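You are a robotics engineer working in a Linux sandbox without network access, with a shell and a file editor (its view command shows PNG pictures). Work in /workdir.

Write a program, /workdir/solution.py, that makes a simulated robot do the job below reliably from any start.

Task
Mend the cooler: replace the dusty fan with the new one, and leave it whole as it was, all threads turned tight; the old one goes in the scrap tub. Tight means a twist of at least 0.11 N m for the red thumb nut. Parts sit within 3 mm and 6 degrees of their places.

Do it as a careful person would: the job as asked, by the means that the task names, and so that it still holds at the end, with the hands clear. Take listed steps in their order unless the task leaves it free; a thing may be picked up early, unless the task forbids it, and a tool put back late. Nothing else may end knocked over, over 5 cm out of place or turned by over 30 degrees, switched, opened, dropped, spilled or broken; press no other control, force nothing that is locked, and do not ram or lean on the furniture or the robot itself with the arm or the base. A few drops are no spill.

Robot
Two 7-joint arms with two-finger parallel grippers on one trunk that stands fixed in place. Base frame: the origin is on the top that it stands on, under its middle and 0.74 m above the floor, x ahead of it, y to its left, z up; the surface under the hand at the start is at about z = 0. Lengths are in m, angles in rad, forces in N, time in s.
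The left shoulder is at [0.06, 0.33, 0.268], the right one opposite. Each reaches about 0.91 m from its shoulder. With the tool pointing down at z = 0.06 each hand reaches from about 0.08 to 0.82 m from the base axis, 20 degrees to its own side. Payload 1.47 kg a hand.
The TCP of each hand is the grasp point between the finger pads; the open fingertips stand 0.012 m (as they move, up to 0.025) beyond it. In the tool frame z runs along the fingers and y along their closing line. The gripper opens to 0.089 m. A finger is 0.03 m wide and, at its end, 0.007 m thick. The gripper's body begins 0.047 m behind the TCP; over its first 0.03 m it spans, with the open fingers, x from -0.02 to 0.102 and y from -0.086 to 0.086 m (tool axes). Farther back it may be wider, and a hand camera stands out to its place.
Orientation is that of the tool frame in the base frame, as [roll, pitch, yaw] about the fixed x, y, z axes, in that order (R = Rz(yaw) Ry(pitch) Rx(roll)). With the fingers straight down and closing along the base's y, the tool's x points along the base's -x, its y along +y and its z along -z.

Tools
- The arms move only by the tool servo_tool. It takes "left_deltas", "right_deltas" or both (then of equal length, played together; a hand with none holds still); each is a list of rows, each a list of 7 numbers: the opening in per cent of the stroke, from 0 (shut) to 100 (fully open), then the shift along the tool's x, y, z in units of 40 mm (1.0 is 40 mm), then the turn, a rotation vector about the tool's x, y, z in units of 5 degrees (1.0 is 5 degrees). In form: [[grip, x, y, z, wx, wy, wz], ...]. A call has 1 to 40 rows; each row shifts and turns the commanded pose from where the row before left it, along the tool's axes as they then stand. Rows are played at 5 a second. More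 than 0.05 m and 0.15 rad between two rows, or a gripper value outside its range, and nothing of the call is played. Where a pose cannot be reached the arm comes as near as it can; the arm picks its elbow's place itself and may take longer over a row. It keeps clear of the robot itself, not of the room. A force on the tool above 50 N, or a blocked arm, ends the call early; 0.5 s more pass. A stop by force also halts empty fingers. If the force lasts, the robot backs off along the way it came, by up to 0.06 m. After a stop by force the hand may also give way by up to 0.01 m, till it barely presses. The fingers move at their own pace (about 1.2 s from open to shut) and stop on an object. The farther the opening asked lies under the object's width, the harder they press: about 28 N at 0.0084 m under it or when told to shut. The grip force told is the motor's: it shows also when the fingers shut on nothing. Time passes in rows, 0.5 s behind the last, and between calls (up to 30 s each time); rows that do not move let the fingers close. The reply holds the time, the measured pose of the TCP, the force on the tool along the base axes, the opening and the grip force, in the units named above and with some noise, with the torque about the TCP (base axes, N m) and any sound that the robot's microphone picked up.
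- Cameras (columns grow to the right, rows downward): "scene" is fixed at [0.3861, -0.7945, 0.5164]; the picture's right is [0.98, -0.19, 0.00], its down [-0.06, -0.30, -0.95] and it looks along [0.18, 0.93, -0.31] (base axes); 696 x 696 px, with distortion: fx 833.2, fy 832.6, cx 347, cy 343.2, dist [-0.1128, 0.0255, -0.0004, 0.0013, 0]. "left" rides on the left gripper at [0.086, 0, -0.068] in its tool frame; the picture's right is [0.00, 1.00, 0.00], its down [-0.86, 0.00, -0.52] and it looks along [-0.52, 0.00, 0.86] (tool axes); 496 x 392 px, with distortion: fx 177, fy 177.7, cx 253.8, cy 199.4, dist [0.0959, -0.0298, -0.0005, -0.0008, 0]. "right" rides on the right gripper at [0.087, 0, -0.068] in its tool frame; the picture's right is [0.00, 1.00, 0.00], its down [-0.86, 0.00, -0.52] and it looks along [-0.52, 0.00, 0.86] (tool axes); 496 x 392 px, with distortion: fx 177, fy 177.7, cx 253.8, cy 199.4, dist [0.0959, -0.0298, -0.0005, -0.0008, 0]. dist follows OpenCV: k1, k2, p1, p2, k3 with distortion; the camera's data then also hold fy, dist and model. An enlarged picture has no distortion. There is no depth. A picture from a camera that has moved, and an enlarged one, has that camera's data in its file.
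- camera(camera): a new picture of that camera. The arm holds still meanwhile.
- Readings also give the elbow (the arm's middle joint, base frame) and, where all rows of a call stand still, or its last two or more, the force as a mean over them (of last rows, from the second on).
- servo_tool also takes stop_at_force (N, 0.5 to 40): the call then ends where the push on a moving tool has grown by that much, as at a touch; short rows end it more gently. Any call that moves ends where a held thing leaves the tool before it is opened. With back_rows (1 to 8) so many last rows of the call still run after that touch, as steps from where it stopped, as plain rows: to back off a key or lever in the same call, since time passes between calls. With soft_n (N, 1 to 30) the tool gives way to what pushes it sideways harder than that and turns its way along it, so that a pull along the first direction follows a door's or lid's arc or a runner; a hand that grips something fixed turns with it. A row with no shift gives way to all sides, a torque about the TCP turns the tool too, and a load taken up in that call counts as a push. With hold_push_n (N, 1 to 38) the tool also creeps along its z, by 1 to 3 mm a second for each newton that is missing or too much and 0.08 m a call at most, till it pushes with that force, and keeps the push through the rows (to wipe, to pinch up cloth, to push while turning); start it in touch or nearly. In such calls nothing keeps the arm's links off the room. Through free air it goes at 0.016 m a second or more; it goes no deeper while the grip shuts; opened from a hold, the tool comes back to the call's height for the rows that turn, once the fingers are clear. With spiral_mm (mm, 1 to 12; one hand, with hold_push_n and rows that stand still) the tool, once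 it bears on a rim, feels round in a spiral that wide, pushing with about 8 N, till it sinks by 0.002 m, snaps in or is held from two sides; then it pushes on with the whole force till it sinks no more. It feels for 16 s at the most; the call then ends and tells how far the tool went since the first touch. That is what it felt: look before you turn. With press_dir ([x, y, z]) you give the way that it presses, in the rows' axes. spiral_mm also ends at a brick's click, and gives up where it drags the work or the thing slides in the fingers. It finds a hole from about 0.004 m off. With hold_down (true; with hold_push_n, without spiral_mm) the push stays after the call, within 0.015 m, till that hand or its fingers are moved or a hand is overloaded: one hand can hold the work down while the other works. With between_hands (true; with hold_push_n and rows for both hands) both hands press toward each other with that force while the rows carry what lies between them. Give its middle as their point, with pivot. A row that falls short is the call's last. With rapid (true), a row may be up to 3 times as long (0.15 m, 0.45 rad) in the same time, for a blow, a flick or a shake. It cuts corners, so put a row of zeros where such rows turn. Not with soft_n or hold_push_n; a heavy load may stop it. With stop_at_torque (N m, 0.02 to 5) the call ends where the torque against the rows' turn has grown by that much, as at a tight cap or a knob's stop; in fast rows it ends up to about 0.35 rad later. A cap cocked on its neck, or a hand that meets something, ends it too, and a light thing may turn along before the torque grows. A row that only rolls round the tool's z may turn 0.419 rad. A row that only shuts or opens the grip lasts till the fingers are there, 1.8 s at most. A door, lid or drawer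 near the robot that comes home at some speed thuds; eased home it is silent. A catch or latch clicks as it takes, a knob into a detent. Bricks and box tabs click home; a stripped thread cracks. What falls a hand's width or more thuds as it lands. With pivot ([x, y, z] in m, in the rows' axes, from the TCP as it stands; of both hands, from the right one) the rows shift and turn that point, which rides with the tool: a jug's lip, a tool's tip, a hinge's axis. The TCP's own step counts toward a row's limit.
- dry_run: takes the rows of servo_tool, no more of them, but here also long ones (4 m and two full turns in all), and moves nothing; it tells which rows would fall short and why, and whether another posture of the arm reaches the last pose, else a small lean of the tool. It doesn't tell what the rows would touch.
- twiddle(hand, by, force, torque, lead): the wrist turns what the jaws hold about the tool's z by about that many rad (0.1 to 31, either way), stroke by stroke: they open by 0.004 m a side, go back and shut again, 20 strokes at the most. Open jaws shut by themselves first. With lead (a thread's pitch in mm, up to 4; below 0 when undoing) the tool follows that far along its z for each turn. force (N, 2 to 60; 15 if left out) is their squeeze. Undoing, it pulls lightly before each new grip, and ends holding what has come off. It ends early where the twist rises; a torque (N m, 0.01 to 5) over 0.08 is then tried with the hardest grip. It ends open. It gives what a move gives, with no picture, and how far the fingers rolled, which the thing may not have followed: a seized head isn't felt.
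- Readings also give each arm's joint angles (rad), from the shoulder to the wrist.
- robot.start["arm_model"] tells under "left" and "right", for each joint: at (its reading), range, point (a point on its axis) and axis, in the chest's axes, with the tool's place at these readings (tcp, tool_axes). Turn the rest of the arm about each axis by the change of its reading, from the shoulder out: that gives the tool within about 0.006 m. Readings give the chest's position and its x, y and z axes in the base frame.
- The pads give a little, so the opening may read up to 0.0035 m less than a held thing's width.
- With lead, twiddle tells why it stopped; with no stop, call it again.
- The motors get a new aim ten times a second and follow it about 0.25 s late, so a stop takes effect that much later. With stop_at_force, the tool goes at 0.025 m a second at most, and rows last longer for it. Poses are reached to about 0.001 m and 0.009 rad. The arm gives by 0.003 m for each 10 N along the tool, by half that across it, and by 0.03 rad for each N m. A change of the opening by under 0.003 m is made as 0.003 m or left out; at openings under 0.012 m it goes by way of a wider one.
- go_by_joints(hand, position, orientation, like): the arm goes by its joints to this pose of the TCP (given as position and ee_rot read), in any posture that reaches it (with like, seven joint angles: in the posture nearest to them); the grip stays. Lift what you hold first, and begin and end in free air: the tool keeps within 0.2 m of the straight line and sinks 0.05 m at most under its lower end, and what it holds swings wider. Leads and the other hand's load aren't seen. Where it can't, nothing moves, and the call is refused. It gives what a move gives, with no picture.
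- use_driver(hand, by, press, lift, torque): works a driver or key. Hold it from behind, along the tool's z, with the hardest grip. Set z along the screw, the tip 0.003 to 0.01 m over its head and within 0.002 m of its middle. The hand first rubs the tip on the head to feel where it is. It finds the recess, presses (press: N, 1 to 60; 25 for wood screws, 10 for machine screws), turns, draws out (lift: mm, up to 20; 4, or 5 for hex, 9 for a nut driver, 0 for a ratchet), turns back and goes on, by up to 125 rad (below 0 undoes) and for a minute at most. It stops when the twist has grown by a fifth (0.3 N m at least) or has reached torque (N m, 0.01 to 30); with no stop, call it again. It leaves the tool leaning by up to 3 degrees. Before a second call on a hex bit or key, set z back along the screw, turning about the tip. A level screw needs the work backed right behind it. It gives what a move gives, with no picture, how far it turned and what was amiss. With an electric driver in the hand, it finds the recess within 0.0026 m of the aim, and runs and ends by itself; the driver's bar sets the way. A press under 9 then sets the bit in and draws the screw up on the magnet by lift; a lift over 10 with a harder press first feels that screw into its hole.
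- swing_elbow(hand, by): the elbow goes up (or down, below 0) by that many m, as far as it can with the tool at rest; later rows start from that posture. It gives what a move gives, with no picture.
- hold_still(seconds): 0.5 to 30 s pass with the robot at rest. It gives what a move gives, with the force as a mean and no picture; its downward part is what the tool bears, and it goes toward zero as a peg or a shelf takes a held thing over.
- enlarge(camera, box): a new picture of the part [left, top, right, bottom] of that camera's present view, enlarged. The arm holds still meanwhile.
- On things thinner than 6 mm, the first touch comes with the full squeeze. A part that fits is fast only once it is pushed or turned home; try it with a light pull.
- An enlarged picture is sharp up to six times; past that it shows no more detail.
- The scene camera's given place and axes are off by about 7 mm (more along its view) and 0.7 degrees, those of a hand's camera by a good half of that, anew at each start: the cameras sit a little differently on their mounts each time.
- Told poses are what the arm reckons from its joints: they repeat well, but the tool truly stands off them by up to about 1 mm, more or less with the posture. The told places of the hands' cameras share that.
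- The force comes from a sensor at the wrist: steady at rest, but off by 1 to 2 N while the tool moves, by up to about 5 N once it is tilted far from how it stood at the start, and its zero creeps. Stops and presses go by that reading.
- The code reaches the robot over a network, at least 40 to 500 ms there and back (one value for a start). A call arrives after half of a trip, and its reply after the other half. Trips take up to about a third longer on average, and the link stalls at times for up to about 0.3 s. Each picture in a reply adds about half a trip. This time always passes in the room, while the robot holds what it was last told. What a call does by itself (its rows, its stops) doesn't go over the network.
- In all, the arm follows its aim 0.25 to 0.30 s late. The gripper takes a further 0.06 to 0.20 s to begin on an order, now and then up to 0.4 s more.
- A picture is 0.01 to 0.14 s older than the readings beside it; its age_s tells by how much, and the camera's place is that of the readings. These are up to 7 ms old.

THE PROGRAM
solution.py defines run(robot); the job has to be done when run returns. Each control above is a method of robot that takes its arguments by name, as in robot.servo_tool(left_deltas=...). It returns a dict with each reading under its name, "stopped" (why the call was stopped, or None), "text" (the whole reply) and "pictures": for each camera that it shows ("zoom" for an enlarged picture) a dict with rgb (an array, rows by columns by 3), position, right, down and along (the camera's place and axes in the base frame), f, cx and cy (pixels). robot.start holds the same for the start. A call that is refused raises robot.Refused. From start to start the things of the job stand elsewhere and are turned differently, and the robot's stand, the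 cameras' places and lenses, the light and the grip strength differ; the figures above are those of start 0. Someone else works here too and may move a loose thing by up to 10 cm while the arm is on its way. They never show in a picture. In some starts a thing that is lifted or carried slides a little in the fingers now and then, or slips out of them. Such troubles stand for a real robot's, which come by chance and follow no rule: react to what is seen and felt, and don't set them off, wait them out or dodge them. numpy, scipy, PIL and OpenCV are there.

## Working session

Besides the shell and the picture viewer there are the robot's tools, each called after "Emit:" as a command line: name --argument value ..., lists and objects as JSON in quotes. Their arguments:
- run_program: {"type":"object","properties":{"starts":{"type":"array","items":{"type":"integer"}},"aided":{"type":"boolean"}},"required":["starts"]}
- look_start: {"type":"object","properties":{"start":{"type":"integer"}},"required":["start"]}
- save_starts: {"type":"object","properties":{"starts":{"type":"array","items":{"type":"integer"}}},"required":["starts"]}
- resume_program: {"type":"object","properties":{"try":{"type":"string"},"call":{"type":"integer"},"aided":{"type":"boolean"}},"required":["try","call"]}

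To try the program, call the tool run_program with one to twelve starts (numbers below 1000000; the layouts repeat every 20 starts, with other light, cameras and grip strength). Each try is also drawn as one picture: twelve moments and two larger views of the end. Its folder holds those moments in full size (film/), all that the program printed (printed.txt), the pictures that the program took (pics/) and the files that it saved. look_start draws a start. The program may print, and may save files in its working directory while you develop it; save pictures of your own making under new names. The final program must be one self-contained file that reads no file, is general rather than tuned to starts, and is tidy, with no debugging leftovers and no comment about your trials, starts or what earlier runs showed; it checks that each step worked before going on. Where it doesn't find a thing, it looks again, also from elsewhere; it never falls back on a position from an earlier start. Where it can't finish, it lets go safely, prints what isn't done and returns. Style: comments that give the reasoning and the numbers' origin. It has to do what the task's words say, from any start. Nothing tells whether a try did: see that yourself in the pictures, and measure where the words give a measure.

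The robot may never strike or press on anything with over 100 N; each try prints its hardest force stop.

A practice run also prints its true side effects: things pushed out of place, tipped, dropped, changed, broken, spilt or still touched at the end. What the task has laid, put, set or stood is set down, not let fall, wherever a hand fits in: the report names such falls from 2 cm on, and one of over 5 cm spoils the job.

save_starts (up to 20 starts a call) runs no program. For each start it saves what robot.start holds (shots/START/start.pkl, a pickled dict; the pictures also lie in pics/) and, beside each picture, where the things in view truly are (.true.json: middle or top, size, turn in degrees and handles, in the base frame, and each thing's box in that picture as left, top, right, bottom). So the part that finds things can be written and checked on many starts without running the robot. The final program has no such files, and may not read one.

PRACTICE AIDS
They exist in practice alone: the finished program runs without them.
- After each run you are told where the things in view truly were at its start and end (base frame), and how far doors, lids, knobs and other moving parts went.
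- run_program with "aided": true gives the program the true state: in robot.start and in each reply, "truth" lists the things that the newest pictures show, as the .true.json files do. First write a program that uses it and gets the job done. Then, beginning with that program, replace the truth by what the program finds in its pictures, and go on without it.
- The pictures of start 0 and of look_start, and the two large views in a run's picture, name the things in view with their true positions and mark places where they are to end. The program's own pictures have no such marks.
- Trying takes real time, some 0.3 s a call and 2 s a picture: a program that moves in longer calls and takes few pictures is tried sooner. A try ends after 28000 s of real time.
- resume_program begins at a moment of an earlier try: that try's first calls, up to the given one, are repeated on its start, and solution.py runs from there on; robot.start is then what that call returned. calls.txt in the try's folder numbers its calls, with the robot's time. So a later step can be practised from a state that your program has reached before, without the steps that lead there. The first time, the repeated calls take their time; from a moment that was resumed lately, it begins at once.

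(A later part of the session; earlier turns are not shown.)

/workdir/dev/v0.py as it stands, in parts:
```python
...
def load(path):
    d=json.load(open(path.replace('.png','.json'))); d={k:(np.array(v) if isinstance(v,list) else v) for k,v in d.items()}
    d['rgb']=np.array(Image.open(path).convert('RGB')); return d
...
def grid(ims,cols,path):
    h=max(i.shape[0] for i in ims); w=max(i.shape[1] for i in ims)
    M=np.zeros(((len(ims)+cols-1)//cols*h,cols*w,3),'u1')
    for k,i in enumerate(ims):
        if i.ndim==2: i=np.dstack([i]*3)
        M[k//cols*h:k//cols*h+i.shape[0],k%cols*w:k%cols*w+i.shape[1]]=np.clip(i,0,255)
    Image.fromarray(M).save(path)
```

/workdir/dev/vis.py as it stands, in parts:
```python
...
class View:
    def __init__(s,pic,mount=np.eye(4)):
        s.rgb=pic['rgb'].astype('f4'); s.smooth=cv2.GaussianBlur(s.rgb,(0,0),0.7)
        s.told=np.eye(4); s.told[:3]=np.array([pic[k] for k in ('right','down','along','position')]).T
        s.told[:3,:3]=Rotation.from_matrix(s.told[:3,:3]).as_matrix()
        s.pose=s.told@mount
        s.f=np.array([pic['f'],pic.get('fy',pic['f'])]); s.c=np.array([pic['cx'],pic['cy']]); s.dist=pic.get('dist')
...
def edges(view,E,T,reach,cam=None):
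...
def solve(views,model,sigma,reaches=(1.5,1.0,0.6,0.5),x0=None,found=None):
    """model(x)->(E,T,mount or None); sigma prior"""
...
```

```bash
cd /workdir; cat > src/a_geometry.py <<'E'
"""Mend the cooler: swap its dusty fan for the new one and screw it together again.

The cooler is a stack on two studs: fan, blue dust filter, white finger guard and two red
thumb nuts. The left hand does all the work and finds each part with its own camera, by
fitting the part's edges to an enlarged picture. It looks again right before every grasp
and every fitting, and checks each step by sight, by the jaws' opening or by force.

Poses are 4 x 4 matrices in the base frame. A part's pose is that of the middle of its top
face. Sizes of things were measured in the hand camera's pictures.
"""
from dataclasses import dataclass
from typing import Callable

import cv2
import numpy as np
from scipy.spatial.transform import Rotation

MM = 0.001
DEG = np.pi / 180
QUARTER = np.pi / 2

BOARD_Z = 0.008                 # top of the project board; the table is at 0
BOARD_HALF = (0.33, 0.165)
PLATE_Z = 0.053                 # the cooler's plate, on which the fan sits
STUD_Z = 0.098                  # tips of the studs
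STUD_OFFSET = 0.025             # the studs stand on one diagonal of a 50 mm square
TUB_FLOOR_Z = 0.012
PITCH_MM = 0.7                  # the studs are M4


class Mishap(Exception):
    """A step did not work, but may be tried again."""


class GiveUp(Exception):
    """The job cannot be carried on."""


# ---------------------------------------------------------------------------- poses

def flat(x=0.0, y=0.0, z=0.0, yaw=0.0):
    """A level pose."""
    return nudge([x, y, z, 0, 0, yaw])


def nudge(step):
    """The pose given by a shift and a rotation vector."""
    pose = np.eye(4)
    pose[:3, :3] = Rotation.from_rotvec(step[3:]).as_matrix()
    pose[:3, 3] = step[:3]
    return pose


def step_between(a, b):
    """Shift and rotation vector that lead from pose a to pose b, in a's axes."""
    relative = np.linalg.inv(a) @ b
    return np.r_[relative[:3, 3], Rotation.from_matrix(relative[:3, :3]).as_rotvec()]


def carry(pose, points):
    return points @ pose[:3, :3].T + pose[:3, 3]


def raised(pose, dz):
    return flat(z=dz) @ pose


def at_height(pose, z):
    return raised(pose, z - pose[2, 3])


def yaw_of(pose):
    return np.arctan2(pose[1, 0], pose[0, 0])


def levelled(pose, z):
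    return flat(pose[0, 3], pose[1, 3], z, yaw_of(pose))


def tilt_of(pose):
    return np.arccos(min(1.0, abs(pose[2, 2])))


def apart(a, b):
    """Distance between two poses, seen from above."""
    return np.linalg.norm(a[:2, 3] - b[:2, 3])


def wrap(angle, period=2 * np.pi):
    return (angle + period / 2) % period - period / 2


FINGERS_DOWN = nudge([0, 0, 0, np.pi, 0, 0])

E
cat > src/b_shapes.py <<'E'

# ---------------------------------------------------------------------------- shapes
# A shape is a list of points on edges. Each row holds x, y, z, the level direction that
# points away from the face, and the depth of the wall under the edge. Arguments are in mm.

def ring(radius, z=0, wall=0, at=(0, 0), hole=False):
    count = 4 * int(np.clip(radius, 4, 20))
    angle = (np.arange(count) + 0.5) * 2 * np.pi / count
    out = np.c_[np.cos(angle), np.sin(angle)]
    return np.c_[(at + radius * out) * MM, np.full(count, z * MM),
                 -out if hole else out, np.full(count, wall * MM)]


def line(start, end, z=0, wall=0, gap=2.0):
    """A straight edge with the face on its left."""
    along = np.subtract(end, start)
    length = np.linalg.norm(along)
    count = max(1, round(length / gap))
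    share = (np.arange(count)[:, None] + 0.5) / count
    rest = [z * MM, along[1] / length, -along[0] / length, wall * MM]
    return np.c_[(start + share * along) * MM, np.tile(rest, (count, 1))]


def rectangle(hx, hy, z=0, wall=0, corner=0, gap=2.0, hole=False):
    sides = [((-hx + corner, -hy), (hx - corner, -hy)), ((hx, -hy + corner), (hx, hy - corner)),
             ((hx - corner, hy), (-hx + corner, hy)), ((-hx, hy - corner), (-hx, -hy + corner))]
    return np.vstack([line(*(side[::-1] if hole else side), z, wall, gap) for side in sides])


def frame(thickness):
    """What fan, filter and guard share: a 60 mm square with an opening and four holes."""
    holes = [ring(2.35, 0, thickness, (x, y), hole=True) for x in (-25, 25) for y in (-25, 25)]
    return np.vstack([rectangle(30, 30, 0, thickness, corner=3.5),
                      ring(28, 0, thickness, hole=True), *holes])


def grille():
    """The guard's hub and its three rings, 1.8 mm wide and 2 mm under the top face."""
    return np.vstack([ring(5.8, -2, 1.5)] + [ring(radius + side * 0.9, -2, 1.5, hole=side < 0)
                                             for radius in (11.25, 17.25, 23.2) for side in (1, -1)])


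def fins(inner, outer, rows=range(-5, 6)):
    """Stretches of the 11 bright fin tops, 2.8 mm wide, 6.69 mm apart, 3 mm under the plate."""
    return np.vstack([line((a * side, row * 6.69 - 1.4 * side), (b * side, row * 6.69 - 1.4 * side),
                           -3, 30, gap=3.5)
                      for row in rows for a, b in ((inner, outer), (-outer, -inner))
                      for side in (1, -1)])


FIN_ENDS = np.vstack([line((61.85 * side, row * 6.69 - 0.6 * side),
                           (61.85 * side, row * 6.69 + 0.6 * side), -3, 30, gap=0.4)
                      for row in range(-5, 6) for side in (1, -1)])
HEAT_SINK = np.vstack([fins(46, 60), FIN_ENDS])
BARE_PLATE = np.vstack([HEAT_SINK, fins(0, 14, range(-3, 4))])
FAN = np.vstack([frame(25), ring(10, -0.8), ring(12, -0.8, 10)])
FILTER = frame(9)
GUARD = np.vstack([frame(7), grille()])
NUT = np.vstack([ring(9.45, 0, 8)] * 2 + [ring(2.3, 0, 8, hole=True)])
TUB = np.vstack([rectangle(58, 52, 0, 28, 2, gap=4), rectangle(55, 49, 0, 24, 2, gap=4, hole=True)])

FRAME_FACE = np.array([[x * a, y * b, 0] for x in (-1, 1) for y in (-1, 1)
                       for a, b in ((19, 27), (27, 19), (21.6, 21.6))]) * MM


# Colours are told apart by ratios, which outlast changes of light and exposure. Each limit
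# lies about halfway between the thing's own ratio and that of the brown board (red / green
# 1.3, green / blue 1.6) or, for blue, of the table (blue / red 1.4).

def is_red(face, middle):
    return face[0] > 2.0 * face[1]


def is_blue(face, middle):
    return face[2] > 1.9 * face[0]


def is_yellow(face, middle):
    return face[1] > 2.1 * face[2]


def is_white(face, middle):
    return face.max() < 1.5 * face.min() and middle.sum() < 1.5 * face.sum()


def has_white_label(face, middle):
    """The new fan's label is over three times as bright as its frame, the dusty one's hardly."""
    return middle.sum() > 1.9 * face.sum()


def is_dusty(face, middle):
    return not has_white_label(face, middle) and not is_blue(face, middle)


@dataclass(eq=False)
class Part:
    name: str
    edges: np.ndarray
    half: tuple                 # half its length and width
    height: float
    period: float               # turn after which it looks the same; 0 for a round thing
    face: np.ndarray            # points at which its colour is read
    has_colour: Callable
    seat_z: float = 0.0         # height of its underside when it sits on the cooler
    bite: float = 0.0           # how far the fingertips reach down its sides
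    pose: np.ndarray = None     # where it was last seen or left


def square_part(name, edges, height, has_colour, seat_z, bite):
    return Part(name, edges, (0.03, 0.03), height, QUARTER, FRAME_FACE, has_colour, seat_z, bite)


def thumb_nut(name):
    """The fingertips take the 8 mm of knurled head and stay clear of the guard."""
    return Part(name, NUT, (0.0094, 0.0094), 0.0113, 0, ring(6)[:, :3], is_red, 0.094, 0.0071)

E
cat > src/c_vision.py <<'E'

# ---------------------------------------------------------------------------- vision

class View:
    """A picture and its camera. mount corrects the told camera pose, in the camera's axes."""

    def __init__(self, picture, mount=np.eye(4)):
        self.rgb = picture["rgb"].astype(np.float32)
        self.smooth = cv2.GaussianBlur(self.rgb, (0, 0), 0.7)
        axes = np.array([picture[key] for key in ("right", "down", "along")]).T
        self.told = nudge([*picture["position"], *Rotation.from_matrix(axes).as_rotvec()])
        self.pose = self.told @ mount
        self.focal = np.array([picture["f"], picture.get("fy", picture["f"])])
        self.centre = np.array([picture["cx"], picture["cy"]])
        self.dist = picture.get("dist")

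    def pixels(self, points, camera=None):
        camera = self.pose if camera is None else camera
        local = (points - camera[:3, 3]) @ camera[:3, :3]
        xy = local[..., :2] / np.maximum(local[..., 2:], 1e-3)
        if self.dist is not None:
            # The tangential terms stay under a pixel. The radial ones are held beyond the
            # picture's corners, where they would fold back.
            r2 = np.minimum((xy ** 2).sum(-1, keepdims=True), 3.0)
            xy = xy * (1 + self.dist[0] * r2 + self.dist[1] * r2 ** 2)
        return xy * self.focal + self.centre

    def sample(self, pixels, image=None):
        """Colours at these pixels; NaN outside the picture."""
        table = np.clip(pixels, -9, 9999).astype(np.float32).reshape(len(pixels), -1, 2)
        colours = cv2.remap(self.smooth if image is None else image, table, None,
                            cv2.INTER_LINEAR, borderValue=(np.nan,) * 3)
        return colours.reshape(*pixels.shape[:-1], 3)

    def colour(self, points):
        colours = self.sample(self.pixels(points))
        colours = colours[np.isfinite(colours).all(1)]
        return np.median(colours, axis=0) + 2 if len(colours) else np.full(3, np.nan)

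    def plan(self, plane, half, cell):
        """The picture redrawn as a map of a plane, and the point under each of its cells."""
        nx, ny = np.round(np.broadcast_to(half, 2) / cell).astype(int)
        x, y = np.meshgrid(np.arange(-nx, nx + 1) * cell, np.arange(-ny, ny + 1) * cell)
        points = carry(plane, np.stack([x, y, 0 * x], -1))
        pixel = np.linalg.norm(plane[:3, 3] - self.pose[:3, 3]) / self.focal[0]
        image = cv2.GaussianBlur(self.rgb, (0, 0), max(0.3, 0.4 * cell / pixel))
        return self.sample(self.pixels(points), image), points


def edge_directions(image):
    """Each cell's edge direction, as cosine and sine of twice its angle: so it does not matter
    which side is the brighter. Steps of 4 % a cell count half, stronger ones all alike."""
    known = cv2.erode(np.isfinite(image).all(-1).astype(np.float32), np.ones((3, 3)))
    image = np.log(np.nan_to_num(image) + 12)
    gx, gy = (cv2.Sobel(image, cv2.CV_32F, *order) / 8 for order in ((1, 0), (0, 1)))
    weight = known / ((gx * gx + gy * gy).sum(-1) + 0.04 ** 2)
    field = np.dstack([(gx * gx - gy * gy).sum(-1) * weight, (2 * gx * gy).sum(-1) * weight])
    return cv2.GaussianBlur(field.astype(np.float32), (0, 0), 0.7)


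def candidates(view, shape, plane, half, cell, turns, count):
    """The poses in a window of a plane at which a shape matches best, best first."""
    margin = int(np.linalg.norm(shape[:, :2], axis=1).max() / cell) + 2
    image, points = view.plan(plane, np.add(half, margin * cell), cell)
    field = edge_directions(image)
    scores = []
    for turn in turns:
        spin = flat(yaw=turn)[:2, :2]
        i, j = (np.round(shape[:, :2] @ spin.T / cell).astype(int) + margin).T
        nx, ny = (shape[:, 3:5] @ spin.T).T
        template = np.zeros((2 * margin + 1, 2 * margin + 1, 2), np.float32)
        np.add.at(template, (j, i), np.c_[nx * nx - ny * ny, 2 * nx * ny] / len(shape))
        scores.append(cv2.matchTemplate(field, template, cv2.TM_CCORR))
    best, which = np.max(scores, axis=0), np.argmax(scores, axis=0)
    peaks = np.argwhere((best == cv2.dilate(best, np.ones((9, 9)))) & (best > 0.12))
    for j, i in sorted(peaks, key=lambda peak: -best[tuple(peak)])[:count]:
        pose = plane @ flat(yaw=turns[which[j, i]])
        pose[:3, 3] = points[j + margin, i + margin]
        yield pose


def find_edges(view, shape, pose, reach, camera=None):
    """Searches the picture across each of the shape's edges, up to reach from it.

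    Gives the pixels found, the normals there (in m a pixel), weights, and which points count.
    """
    camera = view.pose if camera is None else camera
    points = carry(pose, shape[:, :3])
    pixels = view.pixels(points, camera)
    ahead = np.c_[-shape[:, 4], shape[:, 3], np.zeros(len(shape))] @ pose[:3, :3].T
    tangent = view.pixels(points + 1e-4 * ahead, camera) - pixels
    tangent /= np.linalg.norm(tangent, axis=1, keepdims=True) + 1e-12
    normal = tangent[:, ::-1] * [1, -1]
    scale = view.focal[0] / np.median((points - camera[:3, 3]) @ camera[:3, 2])

    span = max(reach * scale, 1.5)
    across = np.arange(-np.ceil(span) - 1, np.ceil(span) + 1.1, 0.5)
    along = np.array([-1, 0, 1]) * max(0.4 * MM * scale, 0.7)
    profile = view.sample(pixels[:, None, None] + across[:, None, None] * normal[:, None, None]
                          + along[:, None] * tangent[:, None, None]).mean(2)
    # A wall that shows as a thin strip blurs its upper edge with its lower one: leave it out.
    eye = carry(np.linalg.inv(pose), camera[:3, 3]) - shape[:, :3]
    strip = shape[:, 5] * (eye[:, :2] * shape[:, 3:5]).sum(1) / np.abs(eye[:, 2])
    counts = np.isfinite(profile).all((1, 2)) & ((strip < 0.15 * MM) | (strip > 1.2 * MM))

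    profile = np.nan_to_num(profile)
    slope = np.linalg.norm(profile[:, 2:] - profile[:, :-2], axis=-1)
    before, peak, after, across = slope[:, :-2], slope[:, 1:-1], slope[:, 2:], across[2:-2]
    merit = ((peak >= before) & (peak > after)) * np.sqrt(peak) * np.exp(-(across / span) ** 2)
    pick = np.arange(len(shape)), merit.argmax(1)
    before, peak, after = before[pick], peak[pick], after[pick]
    # The picture's grain makes slopes of 2 or 3 grey levels; one of 5 counts half.
    weight = counts * (merit[pick] > 0) * peak ** 2 / (peak ** 2 + 5.0 ** 2)
    offset = across[pick[1]] + 0.25 * (before - after) / np.minimum(before - 2 * peak + after, -1e-6)
    offset = np.where(weight > 0, offset, 0)
    return pixels + offset[:, None] * normal, normal / scale, weight, counts


def adjust(residuals, weight, start, spread, outlier):
    """Robust least squares. spread says how far each unknown is expected to lie from zero."""
    unknowns, prior = start, 1 / np.square(spread)
    for _ in range(4):
        error = residuals(unknowns)
        slopes = np.array([(residuals(unknowns + step) - error) / 1e-6
                           for step in np.eye(len(start)) * 1e-6]).T
        trust = weight / (1 + (error / outlier) ** 2) ** 2 / (0.5 * MM) ** 2
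        unknowns = unknowns - np.linalg.solve(slopes.T @ (slopes * trust[:, None]) + np.diag(prior),
                                              slopes.T @ (trust * error) + prior * unknowns)
    return unknowns


def misses(view, shape, pose, found, camera=None):
    """How far, in m, each of the shape's points lies from the edge found for it."""
    return ((view.pixels(carry(pose, shape[:, :3]), camera) - found[0]) * found[1]).sum(1)


# How far a fit may move a pose: along x, y and z, then about them.
LYING = np.array([10 * MM, 10 * MM, 0.2 * MM, 0.05 * DEG, 0.05 * DEG, 5 * DEG])
ANYHOW = np.array([10 * MM, 10 * MM, 5 * MM, 10 * DEG, 10 * DEG, 5 * DEG])
GOOD_FIT = 0.55     # a true match has 0.7 to 0.9 of its edges in place, a chance one 0.4


def refine(view, shape, pose, spread):
    """Fits a shape to the picture. Gives its pose and the share of its edges found in place."""
    step = np.zeros(6)
    pixel = np.linalg.norm(pose[:3, 3] - view.pose[:3, 3]) / view.focal[0]
    for reach in (1.5 * MM, 1.0 * MM, 0.8 * MM, 0.6 * MM):
        reach = max(reach, 1.5 * pixel)
        found = find_edges(view, shape, pose @ nudge(step), reach)
        step = adjust(lambda s: misses(view, shape, pose @ nudge(s), found), found[2], step,
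                      spread, 0.4 * reach)
    pose = pose @ nudge(step)
    found = find_edges(view, shape, pose, max(0.8 * MM, 2 * pixel))
    in_place = np.abs(misses(view, shape, pose, found)) < max(0.3 * MM, 0.6 * pixel)
    return pose, (found[2] * in_place).sum() / max(found[3].sum(), len(shape) / 2)


def sightings(view, part, plane, half, cell=0.5 * MM, spread=LYING, turns=None):
    """Where a part shows within a window of a plane: (share of edges, pose), best first."""
    if turns is None:
        step = 1.5 * cell / max(part.half)
        turns = np.arange(-part.period / 2, part.period / 2, step) if part.period else [0.0]
    seen = []
    for pose in candidates(view, part.edges, plane, half, cell, turns, count=12):
        middle = view.colour(carry(pose, ring(3.5)[:, :3]))
        if len(seen) < 3 and part.has_colour(view.colour(carry(pose, part.face)), middle):
            seen.append(refine(view, part.edges, pose, spread)[::-1])
    return sorted((s for s in seen if s[0] > GOOD_FIT), key=lambda s: -s[0])


def find_board(views, around, half):
    """The board's pose: the rectangle of its size with most brown inside and least around it."""
    cell, margin = 0.004, 100
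    votes = []
    for view in views:
        image, points = view.plan(flat(*around, BOARD_Z), half + margin * cell, cell)
        red, green, blue = np.moveaxis(np.log(image + 4), -1, 0)
        brown = (red - blue > 0.35) & (red - green < 0.55) & (green - blue > 0.15)
        votes.append(np.where(np.isfinite(red), np.where(brown, 1.0, -1.0), 0.0))
    votes = np.sign(np.sum(votes, axis=0) + 0.5 * np.max(votes, axis=0)).astype(np.float32)
    x, y = np.meshgrid(*[np.arange(-margin, margin + 1) * cell] * 2)
    best = (-np.inf, None)
    for yaw in np.arange(-45, 135, 1.5) * DEG:
        beyond = np.maximum(np.abs(x * np.cos(yaw) + y * np.sin(yaw)) - BOARD_HALF[0],
                            np.abs(y * np.cos(yaw) - x * np.sin(yaw)) - BOARD_HALF[1])
        template = np.select([beyond < 0, beyond < 0.03], [1.0, -1.0]).astype(np.float32)
        scores = cv2.matchTemplate(votes, template / np.abs(template).sum(), cv2.TM_CCORR)
        _, score, _, (i, j) = cv2.minMaxLoc(scores)
        if score > best[0]:
            best = (score, flat(*points[j + margin, i + margin], yaw))
    return best[1] if best[0] > 0.35 else None


def bare_board(view, plane, half, cell):
    """A map of where the plain brown board shows, shadows included, and the cells' points."""
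    image, points = view.plan(plane, half, cell)
    light = np.log(np.nan_to_num(image) + 4)
    light -= np.median(light[np.isfinite(image).all(-1)], axis=0)
    level = light.mean(-1)
    return (np.abs(light - level[..., None]).max(-1) < 0.1) & (np.abs(level + 0.15) < 0.55), points

E
cat > dev/t4.py <<'E'
exec(open('src/a_geometry.py').read()+open('src/b_shapes.py').read()+open('src/c_vision.py').read())
import pickle,glob,time,json,sys
sys.path.insert(0,'dev'); from v0 import grid
np.set_printoptions(precision=1,suppress=True,linewidth=200)
def tp(tr,n): return [t for t in tr if t['name']==n and 'centre' in t]
def err(T,t,per): return '%5.1f %5.1f %5.1f'%(*((T[:2,3]-t['centre'][:2])*1e3),wrap(yaw_of(T)-t['yaw']*DEG,per)/DEG)
for i in range(20):
    s=pickle.load(open(f'shots/{i}/start.pkl','rb')); tr=json.load(open(glob.glob(f'shots/{i}/pics/*scene.true.json')[0])); tr=tr if isinstance(tr,list) else tr['things']
    t=time.time(); B=find_board([View(p) for p in s['pictures'].values()],(0.5,0.0),0.5)
    print(i,err(B,tp(tr,'cooler project board')[0],np.pi) if B is not None else None,'%.1fs'%(time.time()-t),end=' | ')
print()
guard=square_part('white finger guard',GUARD,.007,is_white,.087,.005); fan=square_part('new fan',FAN,.025,has_white_label,.053,.012)
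tub=Part('scrap tub',TUB,(.058,.052),.028,np.pi,rectangle(45,40,-24)[:,:3],is_yellow); nut=thumb_nut('red thumb nut')
ims=[]
for f in sorted(glob.glob('runs/014_*/data.pkl')):
    D=pickle.load(open(f,'rb')); tr=D['start']['truth']; t=time.time()
    B=find_board([View(D['survey']['pic'])],(0.55,0.3),0.15); print(f[9:16],err(B,tp(tr,'cooler project board')[0],np.pi),end='')
    for part,z in ((guard,.094),(fan,.033),(tub,.036),(nut,.1053)):
        S=sorted([s for k in ('sl','sr') for s in sightings(View(D[k]['pic']),part,at_height(B,z),BOARD_HALF,1*MM)],key=lambda s:-s[0])
        print(' |',[round(float(s[0]),2) for s in S],err(S[0][1],tp(tr,part.name)[0],part.period or 1) if S and part is not nut else '',end='')
    print(' %.1fs'%(time.time()-t))
    ims.append(bare_board(View(D['survey']['pic']),B,BOARD_HALF,0.002)[0]*255)
grid(ims,4,'view/a.png')
E
python3 dev/t4.py
```

```text
0  -4.0   1.0   0.0 0.2s | 1   1.0  -1.0  -1.0 0.2s | 2  -8.0   3.0  -0.5 0.2s | 3  -8.0   3.0  -0.5 0.2s | 4   1.0  -7.0   0.0 0.2s | 5   0.0 -11.0   0.0 0.2s | 6 -11.0  -2.0   1.5 0.2s | 7  -6.0  -1.0   0.5 0.2s | 8  -7.0  11.0   0.5 0.2s | 9   8.0   0.0  -0.5 0.2s | 10  -5.0  -8.0  -1.5 0.2s | 11  -3.0 -10.0   0.5 0.2s | 12  -9.0  13.0   3.0 0.2s | 13  -2.0   2.0   0.5 0.2s | 14  -6.0  -3.0   1.5 0.2s | 15  -7.0  -3.0  -0.5 0.2s | 16  -7.0 -10.0   0.0 0.2s | 17 -11.0   2.0   0.5 0.2s | 18  -2.0  -8.0   0.5 0.2s | 19  -5.0 -10.0   0.5 0.2s | 
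start0/  10.0   1.0   0.0 | [0.83]   5.5  -2.8   0.4 | [0.86]   7.4  -3.7   0.2Traceback (most recent call last):
  File "/workdir/dev/t4.py", line 20, in <module>
    print(' |',[round(float(s[0]),2) for s in S],err(S[0][1],tp(tr,part.name)[0],part.period or 1) if S and part is not nut else '',end='')
                                                             ~~~~~~~~~~~~~~~~^^^
IndexError: list index out of range
```

View /workdir/view/a.png

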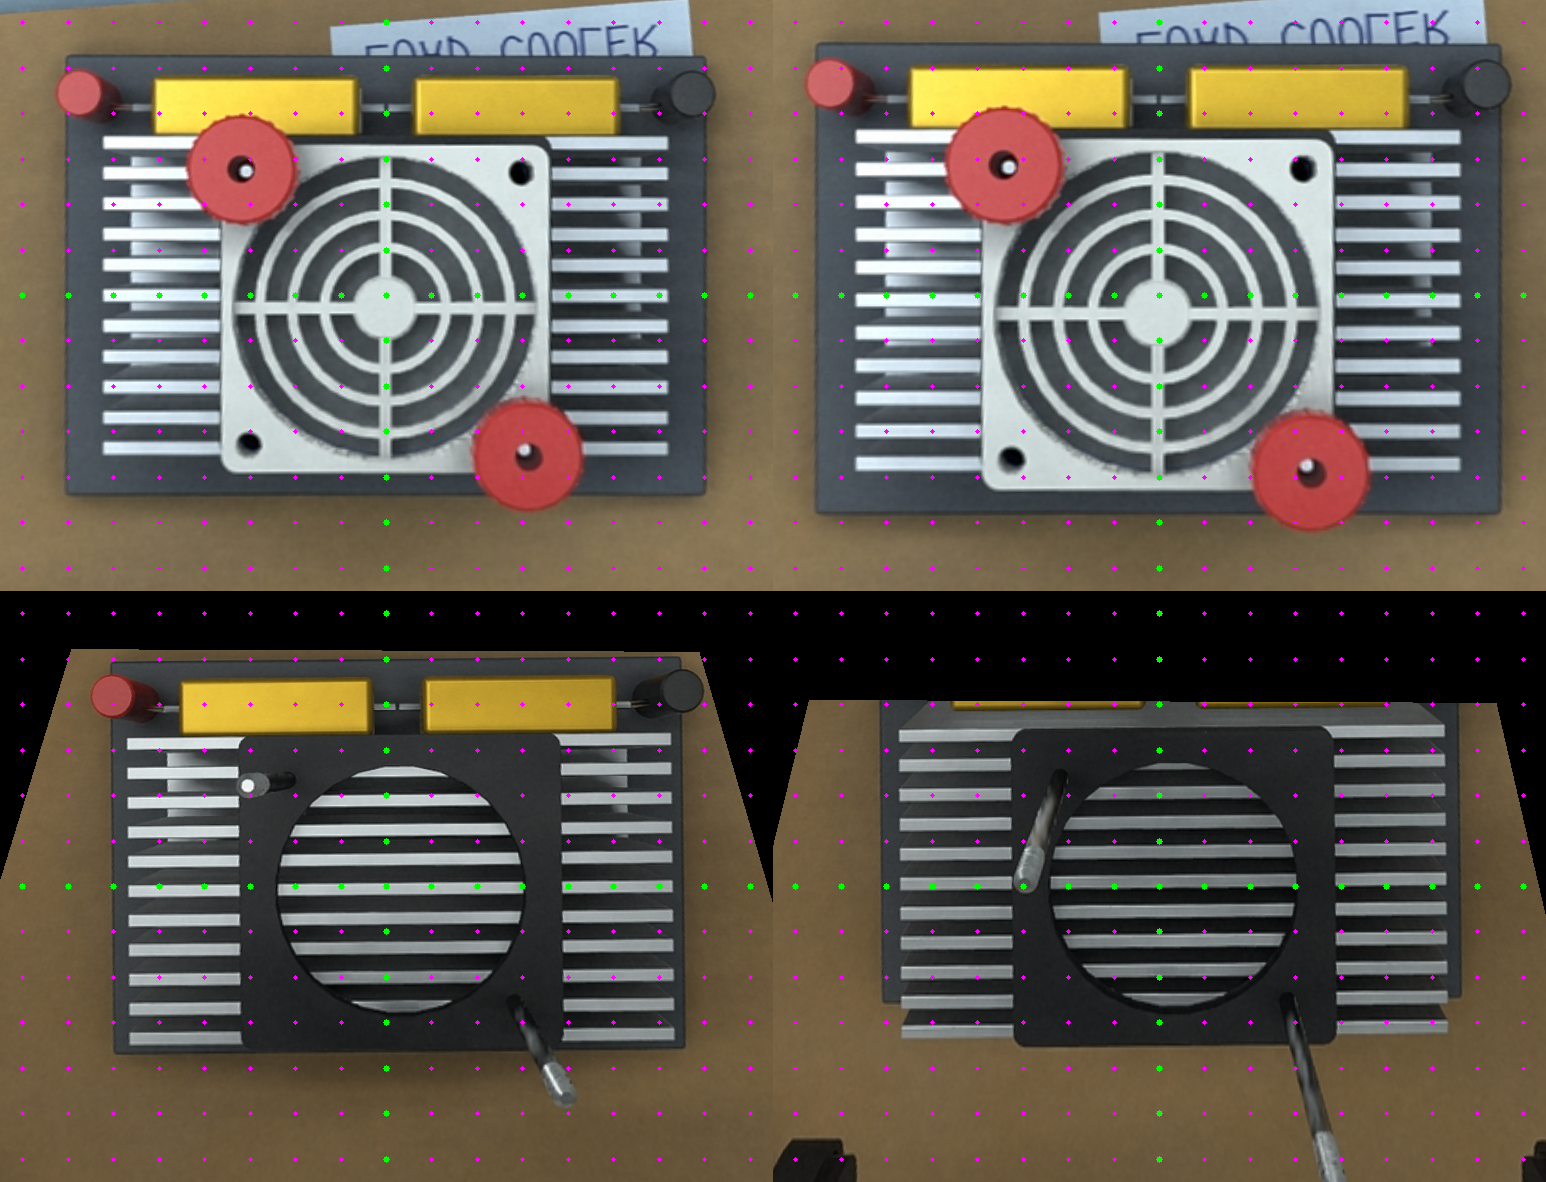

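```bash
cd /workdir; sed -i "s/def tp(tr,n): return .*/def tp(tr,n): return [dict(t,centre=t.get('centre',t.get('top'))) for t in tr if t['name']==n]/" dev/t4.py; python3 dev/t4.py | tail -12
```

```text
start0/  10.0   1.0   0.0 | [0.83]   5.5  -2.8   0.4 | [0.86]   7.4  -3.7   0.2 | [0.59]   7.0   0.5   0.7 | [0.85, 0.84, 0.81]  5.8s
start10   1.0   0.0   0.0 | []  | [0.58]   2.5   2.7  -0.4 | [0.7, 0.59]   1.6  -0.0  -0.7 | [0.82, 0.66, 0.63]  5.9s
start11   3.0   6.0   0.5 | [0.66, 0.63]   3.9   0.0   0.4 | [0.63]   5.5   2.5   0.5 | []  | [0.75, 0.73, 0.73, 0.7]  5.7s
start12   1.0   5.0   0.0 | [0.83, 0.81]   1.2   1.7  -0.4 | [0.94]   1.4   1.5  -0.2 | [0.98, 0.61]  -0.3   1.1   0.5 | [0.88, 0.88, 0.86]  6.0s
start13   0.0   2.0   0.5 | []  | [0.72]   1.1   0.5  -0.2 | [0.73]  -1.4  -2.6  -0.3 | [0.87, 0.85, 0.79]  5.8s
start15   7.0  -3.0  -0.5 | [0.82]   8.6  -3.2  -0.4 | [0.85]   6.6  -2.2  -0.5 | [0.99, 0.6]   9.3  -5.6  -0.6 | [0.77, 0.75, 0.71, 0.57]  5.9s
start17  -1.0  -2.0   0.5 | []  | [0.78, 0.78]  -2.3  -3.7  -0.2 | []  | [0.83, 0.79, 0.76, 0.64]  6.1s
start19   9.0  -2.0   0.5 | [0.66]   4.3   0.7  -0.2 | [0.76]   2.0  -3.5  -0.3 | [0.62]   6.2   0.6   0.2 | [0.81, 0.74, 0.71, 0.71]  6.0s
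start3/   2.0   3.0  -0.5 | [0.88, 0.75]   1.0  -1.9   0.6 | [0.74]   2.1  -1.2  -0.1 | [0.98, 0.62]   1.7  -2.3   0.4 | [0.98, 0.97, 0.77]  6.0s
start4/   3.0   9.0   0.0 | []  | [0.65, 0.64]  -0.1   5.5   0.2 | [0.79]   1.8   5.4   0.3 | [0.88, 0.83, 0.76, 0.74]  5.8s
start7/   4.0   3.0   0.5 | []  | [0.6]  -1.7  -3.0  -0.4 | [0.72]   0.6   4.6   0.3 | [0.8, 0.76, 0.65]  6.1s
start8/  -1.0  -1.0   0.5 | []  | [0.71]  -1.1  -1.6  -0.1 | [0.84, 0.62]  -2.9  -3.3   0.4 | [0.69, 0.66, 0.58]  6.3s
```

```bash
cd /workdir; cat > dev/t5.py <<'E'
exec(open('src/a_geometry.py').read()+open('src/b_shapes.py').read()+open('src/c_vision.py').read())
import pickle,glob,time,json,sys
sys.path.insert(0,'dev'); from v0 import grid
np.set_printoptions(precision=1,suppress=True,linewidth=200)
def tp(tr,n): return [dict(t,centre=t.get('centre',t.get('top'))) for t in tr if t['name']==n]
guard=square_part('white finger guard',GUARD,.007,is_white,.087,.005)
ims=[]
for f in sorted(glob.glob('runs/014_*/data.pkl')):
    D=pickle.load(open(f,'rb')); tr=D['start']['truth']; g=tp(tr,guard.name)[0]; T=flat(*g['centre'][:2],.094,g['yaw']*DEG)
    v=min([View(D[k]['pic']) for k in ('sl','sr')],key=lambda v:abs(v.pixels(T[:3,3])[0]-248))
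    c=list(candidates(v,GUARD,T,0.1,1*MM,np.arange(-45,45,3)*DEG,12)); d=[apart(p,T) for p in c]; k=int(np.argmin(d)); p=c[k]
    r=[refine(v,GUARD,p,s) for s in (LYING,LYING+[0,0,5*MM,0,0,0])]
    print(f[9:16],k,'%.1f'%(d[k]*1e3),v.colour(carry(p,guard.face)),v.colour(carry(p,ring(3.5)[:,:3])),[round(float(x[1]),2) for x in r],(r[1][0][:3,3]-T[:3,3])*1e3)
    ims.append(np.nan_to_num(v.plan(T,0.05,0.0004)[0]))
grid(ims,6,'view/a.png')
E
python3 dev/t5.py
```

```text
start0/ 0 7.2 [190.5 142.7 135.2] [201.4 198.6 188.8] [0.8, 0.8] [ 5.6 -2.8  0.6]
start10 0 2.8 [160.6 114.1 107.8] [170.  168.9 161.1] [0.73, 0.72] [ 1.8  3.1 -2.1]
start11 0 5.0 [184.7 134.2 135.5] [198.9 202.  204.7] [0.65, 0.72] [ 2.4  1.1 -3.8]
start12 0 2.0 [154.9 111.8 112.1] [164.4 171.7 172.7] [0.82, 0.82] [ 1.   1.8 -1. ]
start13 0 2.8 [218.8 147.2 140.9] [226.3 212.  201.8] [0.6, 0.91] [-1.1  2.  -5.3]
start15 0 10.0 [176.1 123.  121.6] [188.7 192.9 191.1] [0.82, 0.82] [ 8.3 -3.  -0.8]
start17 0 7.2 [169.9 121.6 116.8] [181.2 183.5 178. ] [0.47, 0.49] [ 0.1 -8.4  2.3]
start19 0 5.1 [146.7 106.5 102.9] [154.2 161.6 156.2] [0.66, 0.72] [ 5.2 -0.8  3.9]
start3/ 0 2.0 [196.8 150.9 152.3] [206.1 218.  218.3] [0.87, 0.91] [ 0.9 -2.  -2. ]
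start4/ 0 4.5 [139.2  93.9  85. ] [146.2 144.4 132.3] [0.85, 0.84] [0.1 4.2 2.5]
start7/ 0 3.2 [213.7 145.8 140. ] [221.6 209.1 200.7] [0.36, 0.71] [0.2 0.5 7.1]
start8/ 0 2.0 [164.7 114.6 106.4] [162.  157.2 145.6] [0.85, 0.86] [-2.3 -1.  -1.9]
```

View /workdir/view/a.png

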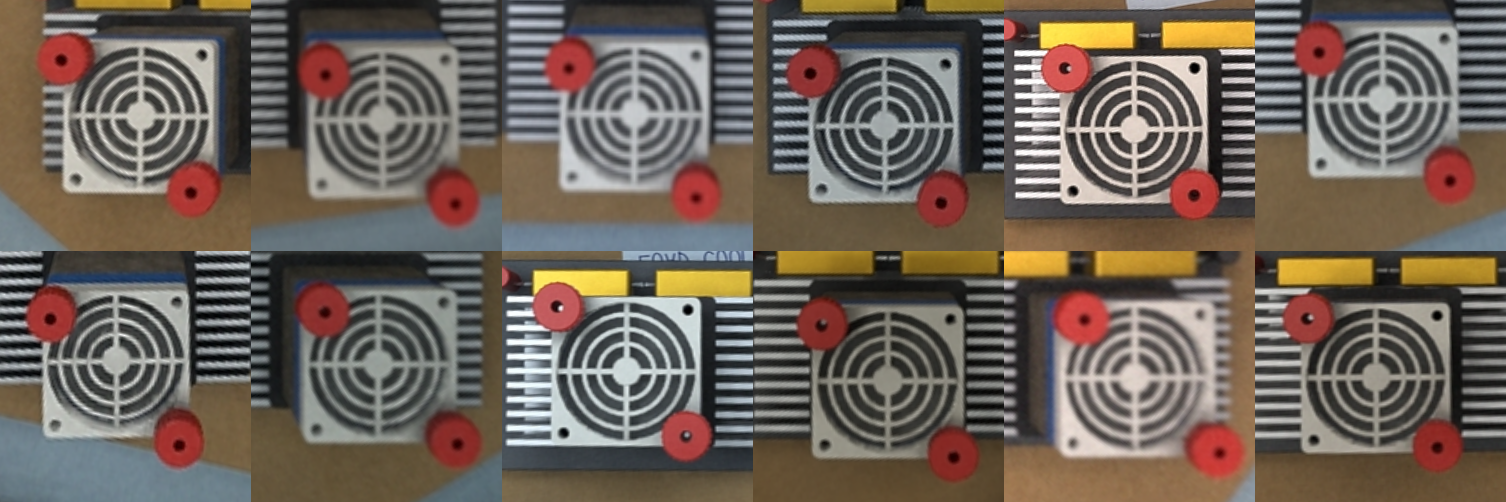

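```bash
cd /workdir; python3 - <<'E'
s=open('src/b_shapes.py').read()
s=s.replace('''# A shape is a list of points on edges. Each row holds x, y, z, the level direction that
# points away from the face, and the depth of the wall under the edge. Arguments are in mm.

def ring(radius, z=0, wall=0, at=(0, 0), hole=False):''','''# A shape is a list of points on edges. Each row holds x, y, z, the level direction that
# points away from the face, the depth of the wall under the edge, and 1 if the face is sure
# to be brighter than what lies beyond it. Arguments are in mm.

def ring(radius, z=0, wall=0, at=(0, 0), hole=False, bright=False):''')
s=s.replace("-out if hole else out, np.full(count, wall * MM)]","-out if hole else out, np.tile([wall * MM, bright], (count, 1))]")
s=s.replace("def line(start, end, z=0, wall=0, gap=2.0):","def line(start, end, z=0, wall=0, gap=2.0, bright=False):")
s=s.replace("-along[0] / length, wall * MM]","-along[0] / length, wall * MM, bright]")
s=s.replace('''    return np.vstack([ring(5.8, -2, 1.5)] + [ring(radius + side * 0.9, -2, 1.5, hole=side < 0)
                                             for radius in (11.25, 17.25, 23.2) for side in (1, -1)])
''','''    rings = [ring(radius + side * 0.9, -2, 1.5, hole=side < 0, bright=True)
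             for radius in (11.25, 17.25, 23.2) for side in (1, -1)]
    return np.vstack([ring(5.8, -2, 1.5, bright=True), *rings])
''')
s=s.replace("-3, 30, gap=3.5)","-3, 30, gap=3.5, bright=True)").replace("-3, 30, gap=0.4)","-3, 30, gap=0.4, bright=True)")
s=s.replace("ring(10, -0.8), ring(12","ring(10, -0.8, bright=True), ring(12")
s=s.replace("return face.max() < 1.5 * face.min() and middle.sum() < 1.5 * face.sum()","return middle.max() < 1.5 * middle.min() and middle.sum() < 1.9 * face.sum()")
open('src/b_shapes.py','w').write(s)
s=open('src/c_vision.py').read()
a=s.index('def edge_directions'); b=s.index('def candidates')
s=s[:a]+'''def edge_directions(image):
    """Each cell's edge direction in four numbers: cosine and sine of twice its angle, for which
    it does not matter which side is the brighter, and the direction toward the darker side.
    Steps of 4 % a cell count half, stronger ones all alike."""
    known = cv2.erode(np.isfinite(image).all(-1).astype(np.float32), np.ones((3, 3)))
    image = np.log(np.nan_to_num(image) + 12)
    gx, gy = (cv2.Sobel(image, cv2.CV_32F, *order) / 8 for order in ((1, 0), (0, 1)))
    weight = known / ((gx * gx + gy * gy).sum(-1) + 0.04 ** 2)
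    field = np.dstack([(gx * gx - gy * gy).sum(-1) * weight, (2 * gx * gy).sum(-1) * weight,
                       -gx.sum(-1) * np.sqrt(weight / 3), -gy.sum(-1) * np.sqrt(weight / 3)])
    return cv2.GaussianBlur(field.astype(np.float32), (0, 0), 0.7)


'''+s[b:]
s=s.replace('''        template = np.zeros((2 * margin + 1, 2 * margin + 1, 2), np.float32)
        np.add.at(template, (j, i), np.c_[nx * nx - ny * ny, 2 * nx * ny] / len(shape))
''','''        expected = np.c_[nx * nx - ny * ny, 2 * nx * ny, nx, ny]
        expected *= np.where(shape[:, 6:], [0, 0, 1, 1], [1, 1, 0, 0])
        template = np.zeros((2 * margin + 1, 2 * margin + 1, 4), np.float32)
        np.add.at(template, (j, i), expected / len(shape))
''')
s=s.replace('''    slope = np.linalg.norm(profile[:, 2:] - profile[:, :-2], axis=-1)
''','''    change = profile[:, 2:] - profile[:, :-2]
    slope = np.linalg.norm(change, axis=-1) * ((shape[:, 6:] == 0) | (change.sum(-1) < 0))
''')
s=s.replace('''    normal = tangent[:, ::-1] * [1, -1]
''','''    normal = tangent[:, ::-1] * [-1, 1]     # outward, as a face is seen from above
''')
open('src/c_vision.py','w').write(s)
E
python3 dev/t5.py; sed -i 's/BOARD_HALF,1\*MM)/BOARD_HALF,1*MM,LYING+[0,0,4*MM,0,0,0])/' dev/t4.py; python3 dev/t4.py | tail -12
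```

```text
start0/ 0 7.2 [190.5 142.7 135.2] [201.4 198.6 188.8] [0.8, 0.8] [ 5.6 -2.8  0.6]
start10 0 2.8 [160.6 114.1 107.8] [170.  168.9 161.1] [0.73, 0.71] [ 1.8  3.1 -2.1]
start11 2 3.6 [179.6  83.5  71.4] [147.9 150.1 153. ] [0.3, 0.32] [-1.1  4.9 -1.3]
start12 0 2.0 [154.9 111.8 112.1] [164.4 171.7 172.7] [0.82, 0.82] [ 1.   1.8 -0.9]
start13 0 2.8 [218.8 147.2 140.9] [226.3 212.  201.8] [0.6, 0.91] [-1.1  2.  -5.3]
start15 2 4.1 [167.3  69.9  64. ] [131.3 134.3 133.1] [0.33, 0.33] [ 3.3 -0.4  0.8]
start17 2 2.0 [165.1  96.4 100. ] [117.  118.7 115.4] [0.26, 0.26] [-2.1 -0.  -0.5]
start19 2 2.2 [128.2  75.8  62.4] [105.5 110.7 106.6] [0.22, 0.24] [-1.6  1.   2.4]
start3/ 0 2.0 [196.8 150.9 152.3] [206.1 218.  218.3] [0.88, 0.91] [ 0.9 -2.  -2. ]
start4/ 0 4.5 [139.2  93.9  85. ] [146.2 144.4 132.3] [0.85, 0.84] [0.1 4.2 2.5]
start7/ 0 2.2 [210.5 143.7 138.7] [222.8 210.1 201.7] [0.43, 0.71] [0.2 0.5 7.1]
start8/ 0 2.0 [164.7 114.6 106.4] [162.  157.2 145.6] [0.85, 0.86] [-2.3 -1.  -1.8]
start0/  10.0   1.0   0.0 | [0.84, 0.8]   5.7  -2.9   0.3 | [0.86]   7.1  -3.9   0.2 | [0.99, 0.61]   5.4  -2.5   0.6 | [0.85, 0.82, 0.81]  11.2s
start10   1.0   0.0   0.0 | [0.72]   1.8   3.1  -0.4 | [0.63]   0.7   3.3  -0.4 | [0.95, 0.61]   2.1   1.2  -0.6 | [0.83, 0.66, 0.66]  11.3s
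start11   3.0   6.0   0.5 | [0.72, 0.72]   2.5   1.1   0.7 | [0.76]   1.9   0.4   0.5 | []  | [0.73, 0.72, 0.71, 0.67]  10.9s
start12   1.0   5.0   0.0 | [0.82, 0.8]   1.0   1.8  -0.3 | [0.94]   1.2   1.2  -0.2 | [0.98, 0.61]   0.1   1.7   0.5 | [0.9, 0.88, 0.83]  11.1s
start13   0.0   2.0   0.5 | [0.91, 0.74]  -1.1   2.0  -0.4 | [0.81]  -1.5   1.2  -0.2 | [0.99, 0.65]  -0.7   1.1  -0.4 | [0.96, 0.89, 0.76]  11.4s
start15   7.0  -3.0  -0.5 | [0.82]   8.3  -3.0  -0.4 | [0.85]   6.1  -2.5  -0.5 | [0.99, 0.6]   9.5  -5.2  -0.6 | [0.77, 0.75, 0.72, 0.57]  12.0s
start17  -1.0  -2.0   0.5 | [0.84, 0.82]  -3.0  -3.0  -0.2 | [0.88, 0.87]  -2.5  -3.3  -0.3 | [0.99, 0.62]  -2.5  -4.1   0.1 | [0.87, 0.82, 0.77, 0.69]  12.0s
start19   9.0  -2.0   0.5 | [0.71]   5.2  -0.8  -0.0 | [0.84]   4.5  -1.5  -0.3 | [0.98]   5.9  -2.4   0.3 | [0.85, 0.83, 0.81, 0.71]  12.1s
start3/   2.0   3.0  -0.5 | [0.91, 0.77]   0.9  -2.0   0.2 | [0.8]   0.5  -1.3  -0.1 | [0.98, 0.61]   1.5  -1.4   0.4 | [0.98, 0.97, 0.95]  11.5s
start4/   3.0   9.0   0.0 | [0.84]   0.1   4.2   0.4 | [0.65, 0.64]   0.3   5.0   0.2 | [0.96, 0.6]   0.7   3.6   0.3 | [0.91, 0.83, 0.77, 0.74]  12.1s
start7/   4.0   3.0   0.5 | [0.71, 0.71]   0.2   0.5  -0.4 | [0.81]   0.9  -1.0  -0.3 | [0.97]   0.3   0.0   0.4 | [0.85, 0.81, 0.68, 0.63]  12.0s
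start8/  -1.0  -1.0   0.5 | [0.86, 0.86]  -2.3  -1.0   0.1 | [0.73]  -2.8  -0.9  -0.0 | [0.96, 0.6]  -2.0  -1.6   0.2 | [0.69, 0.69, 0.63]  12.2s
```

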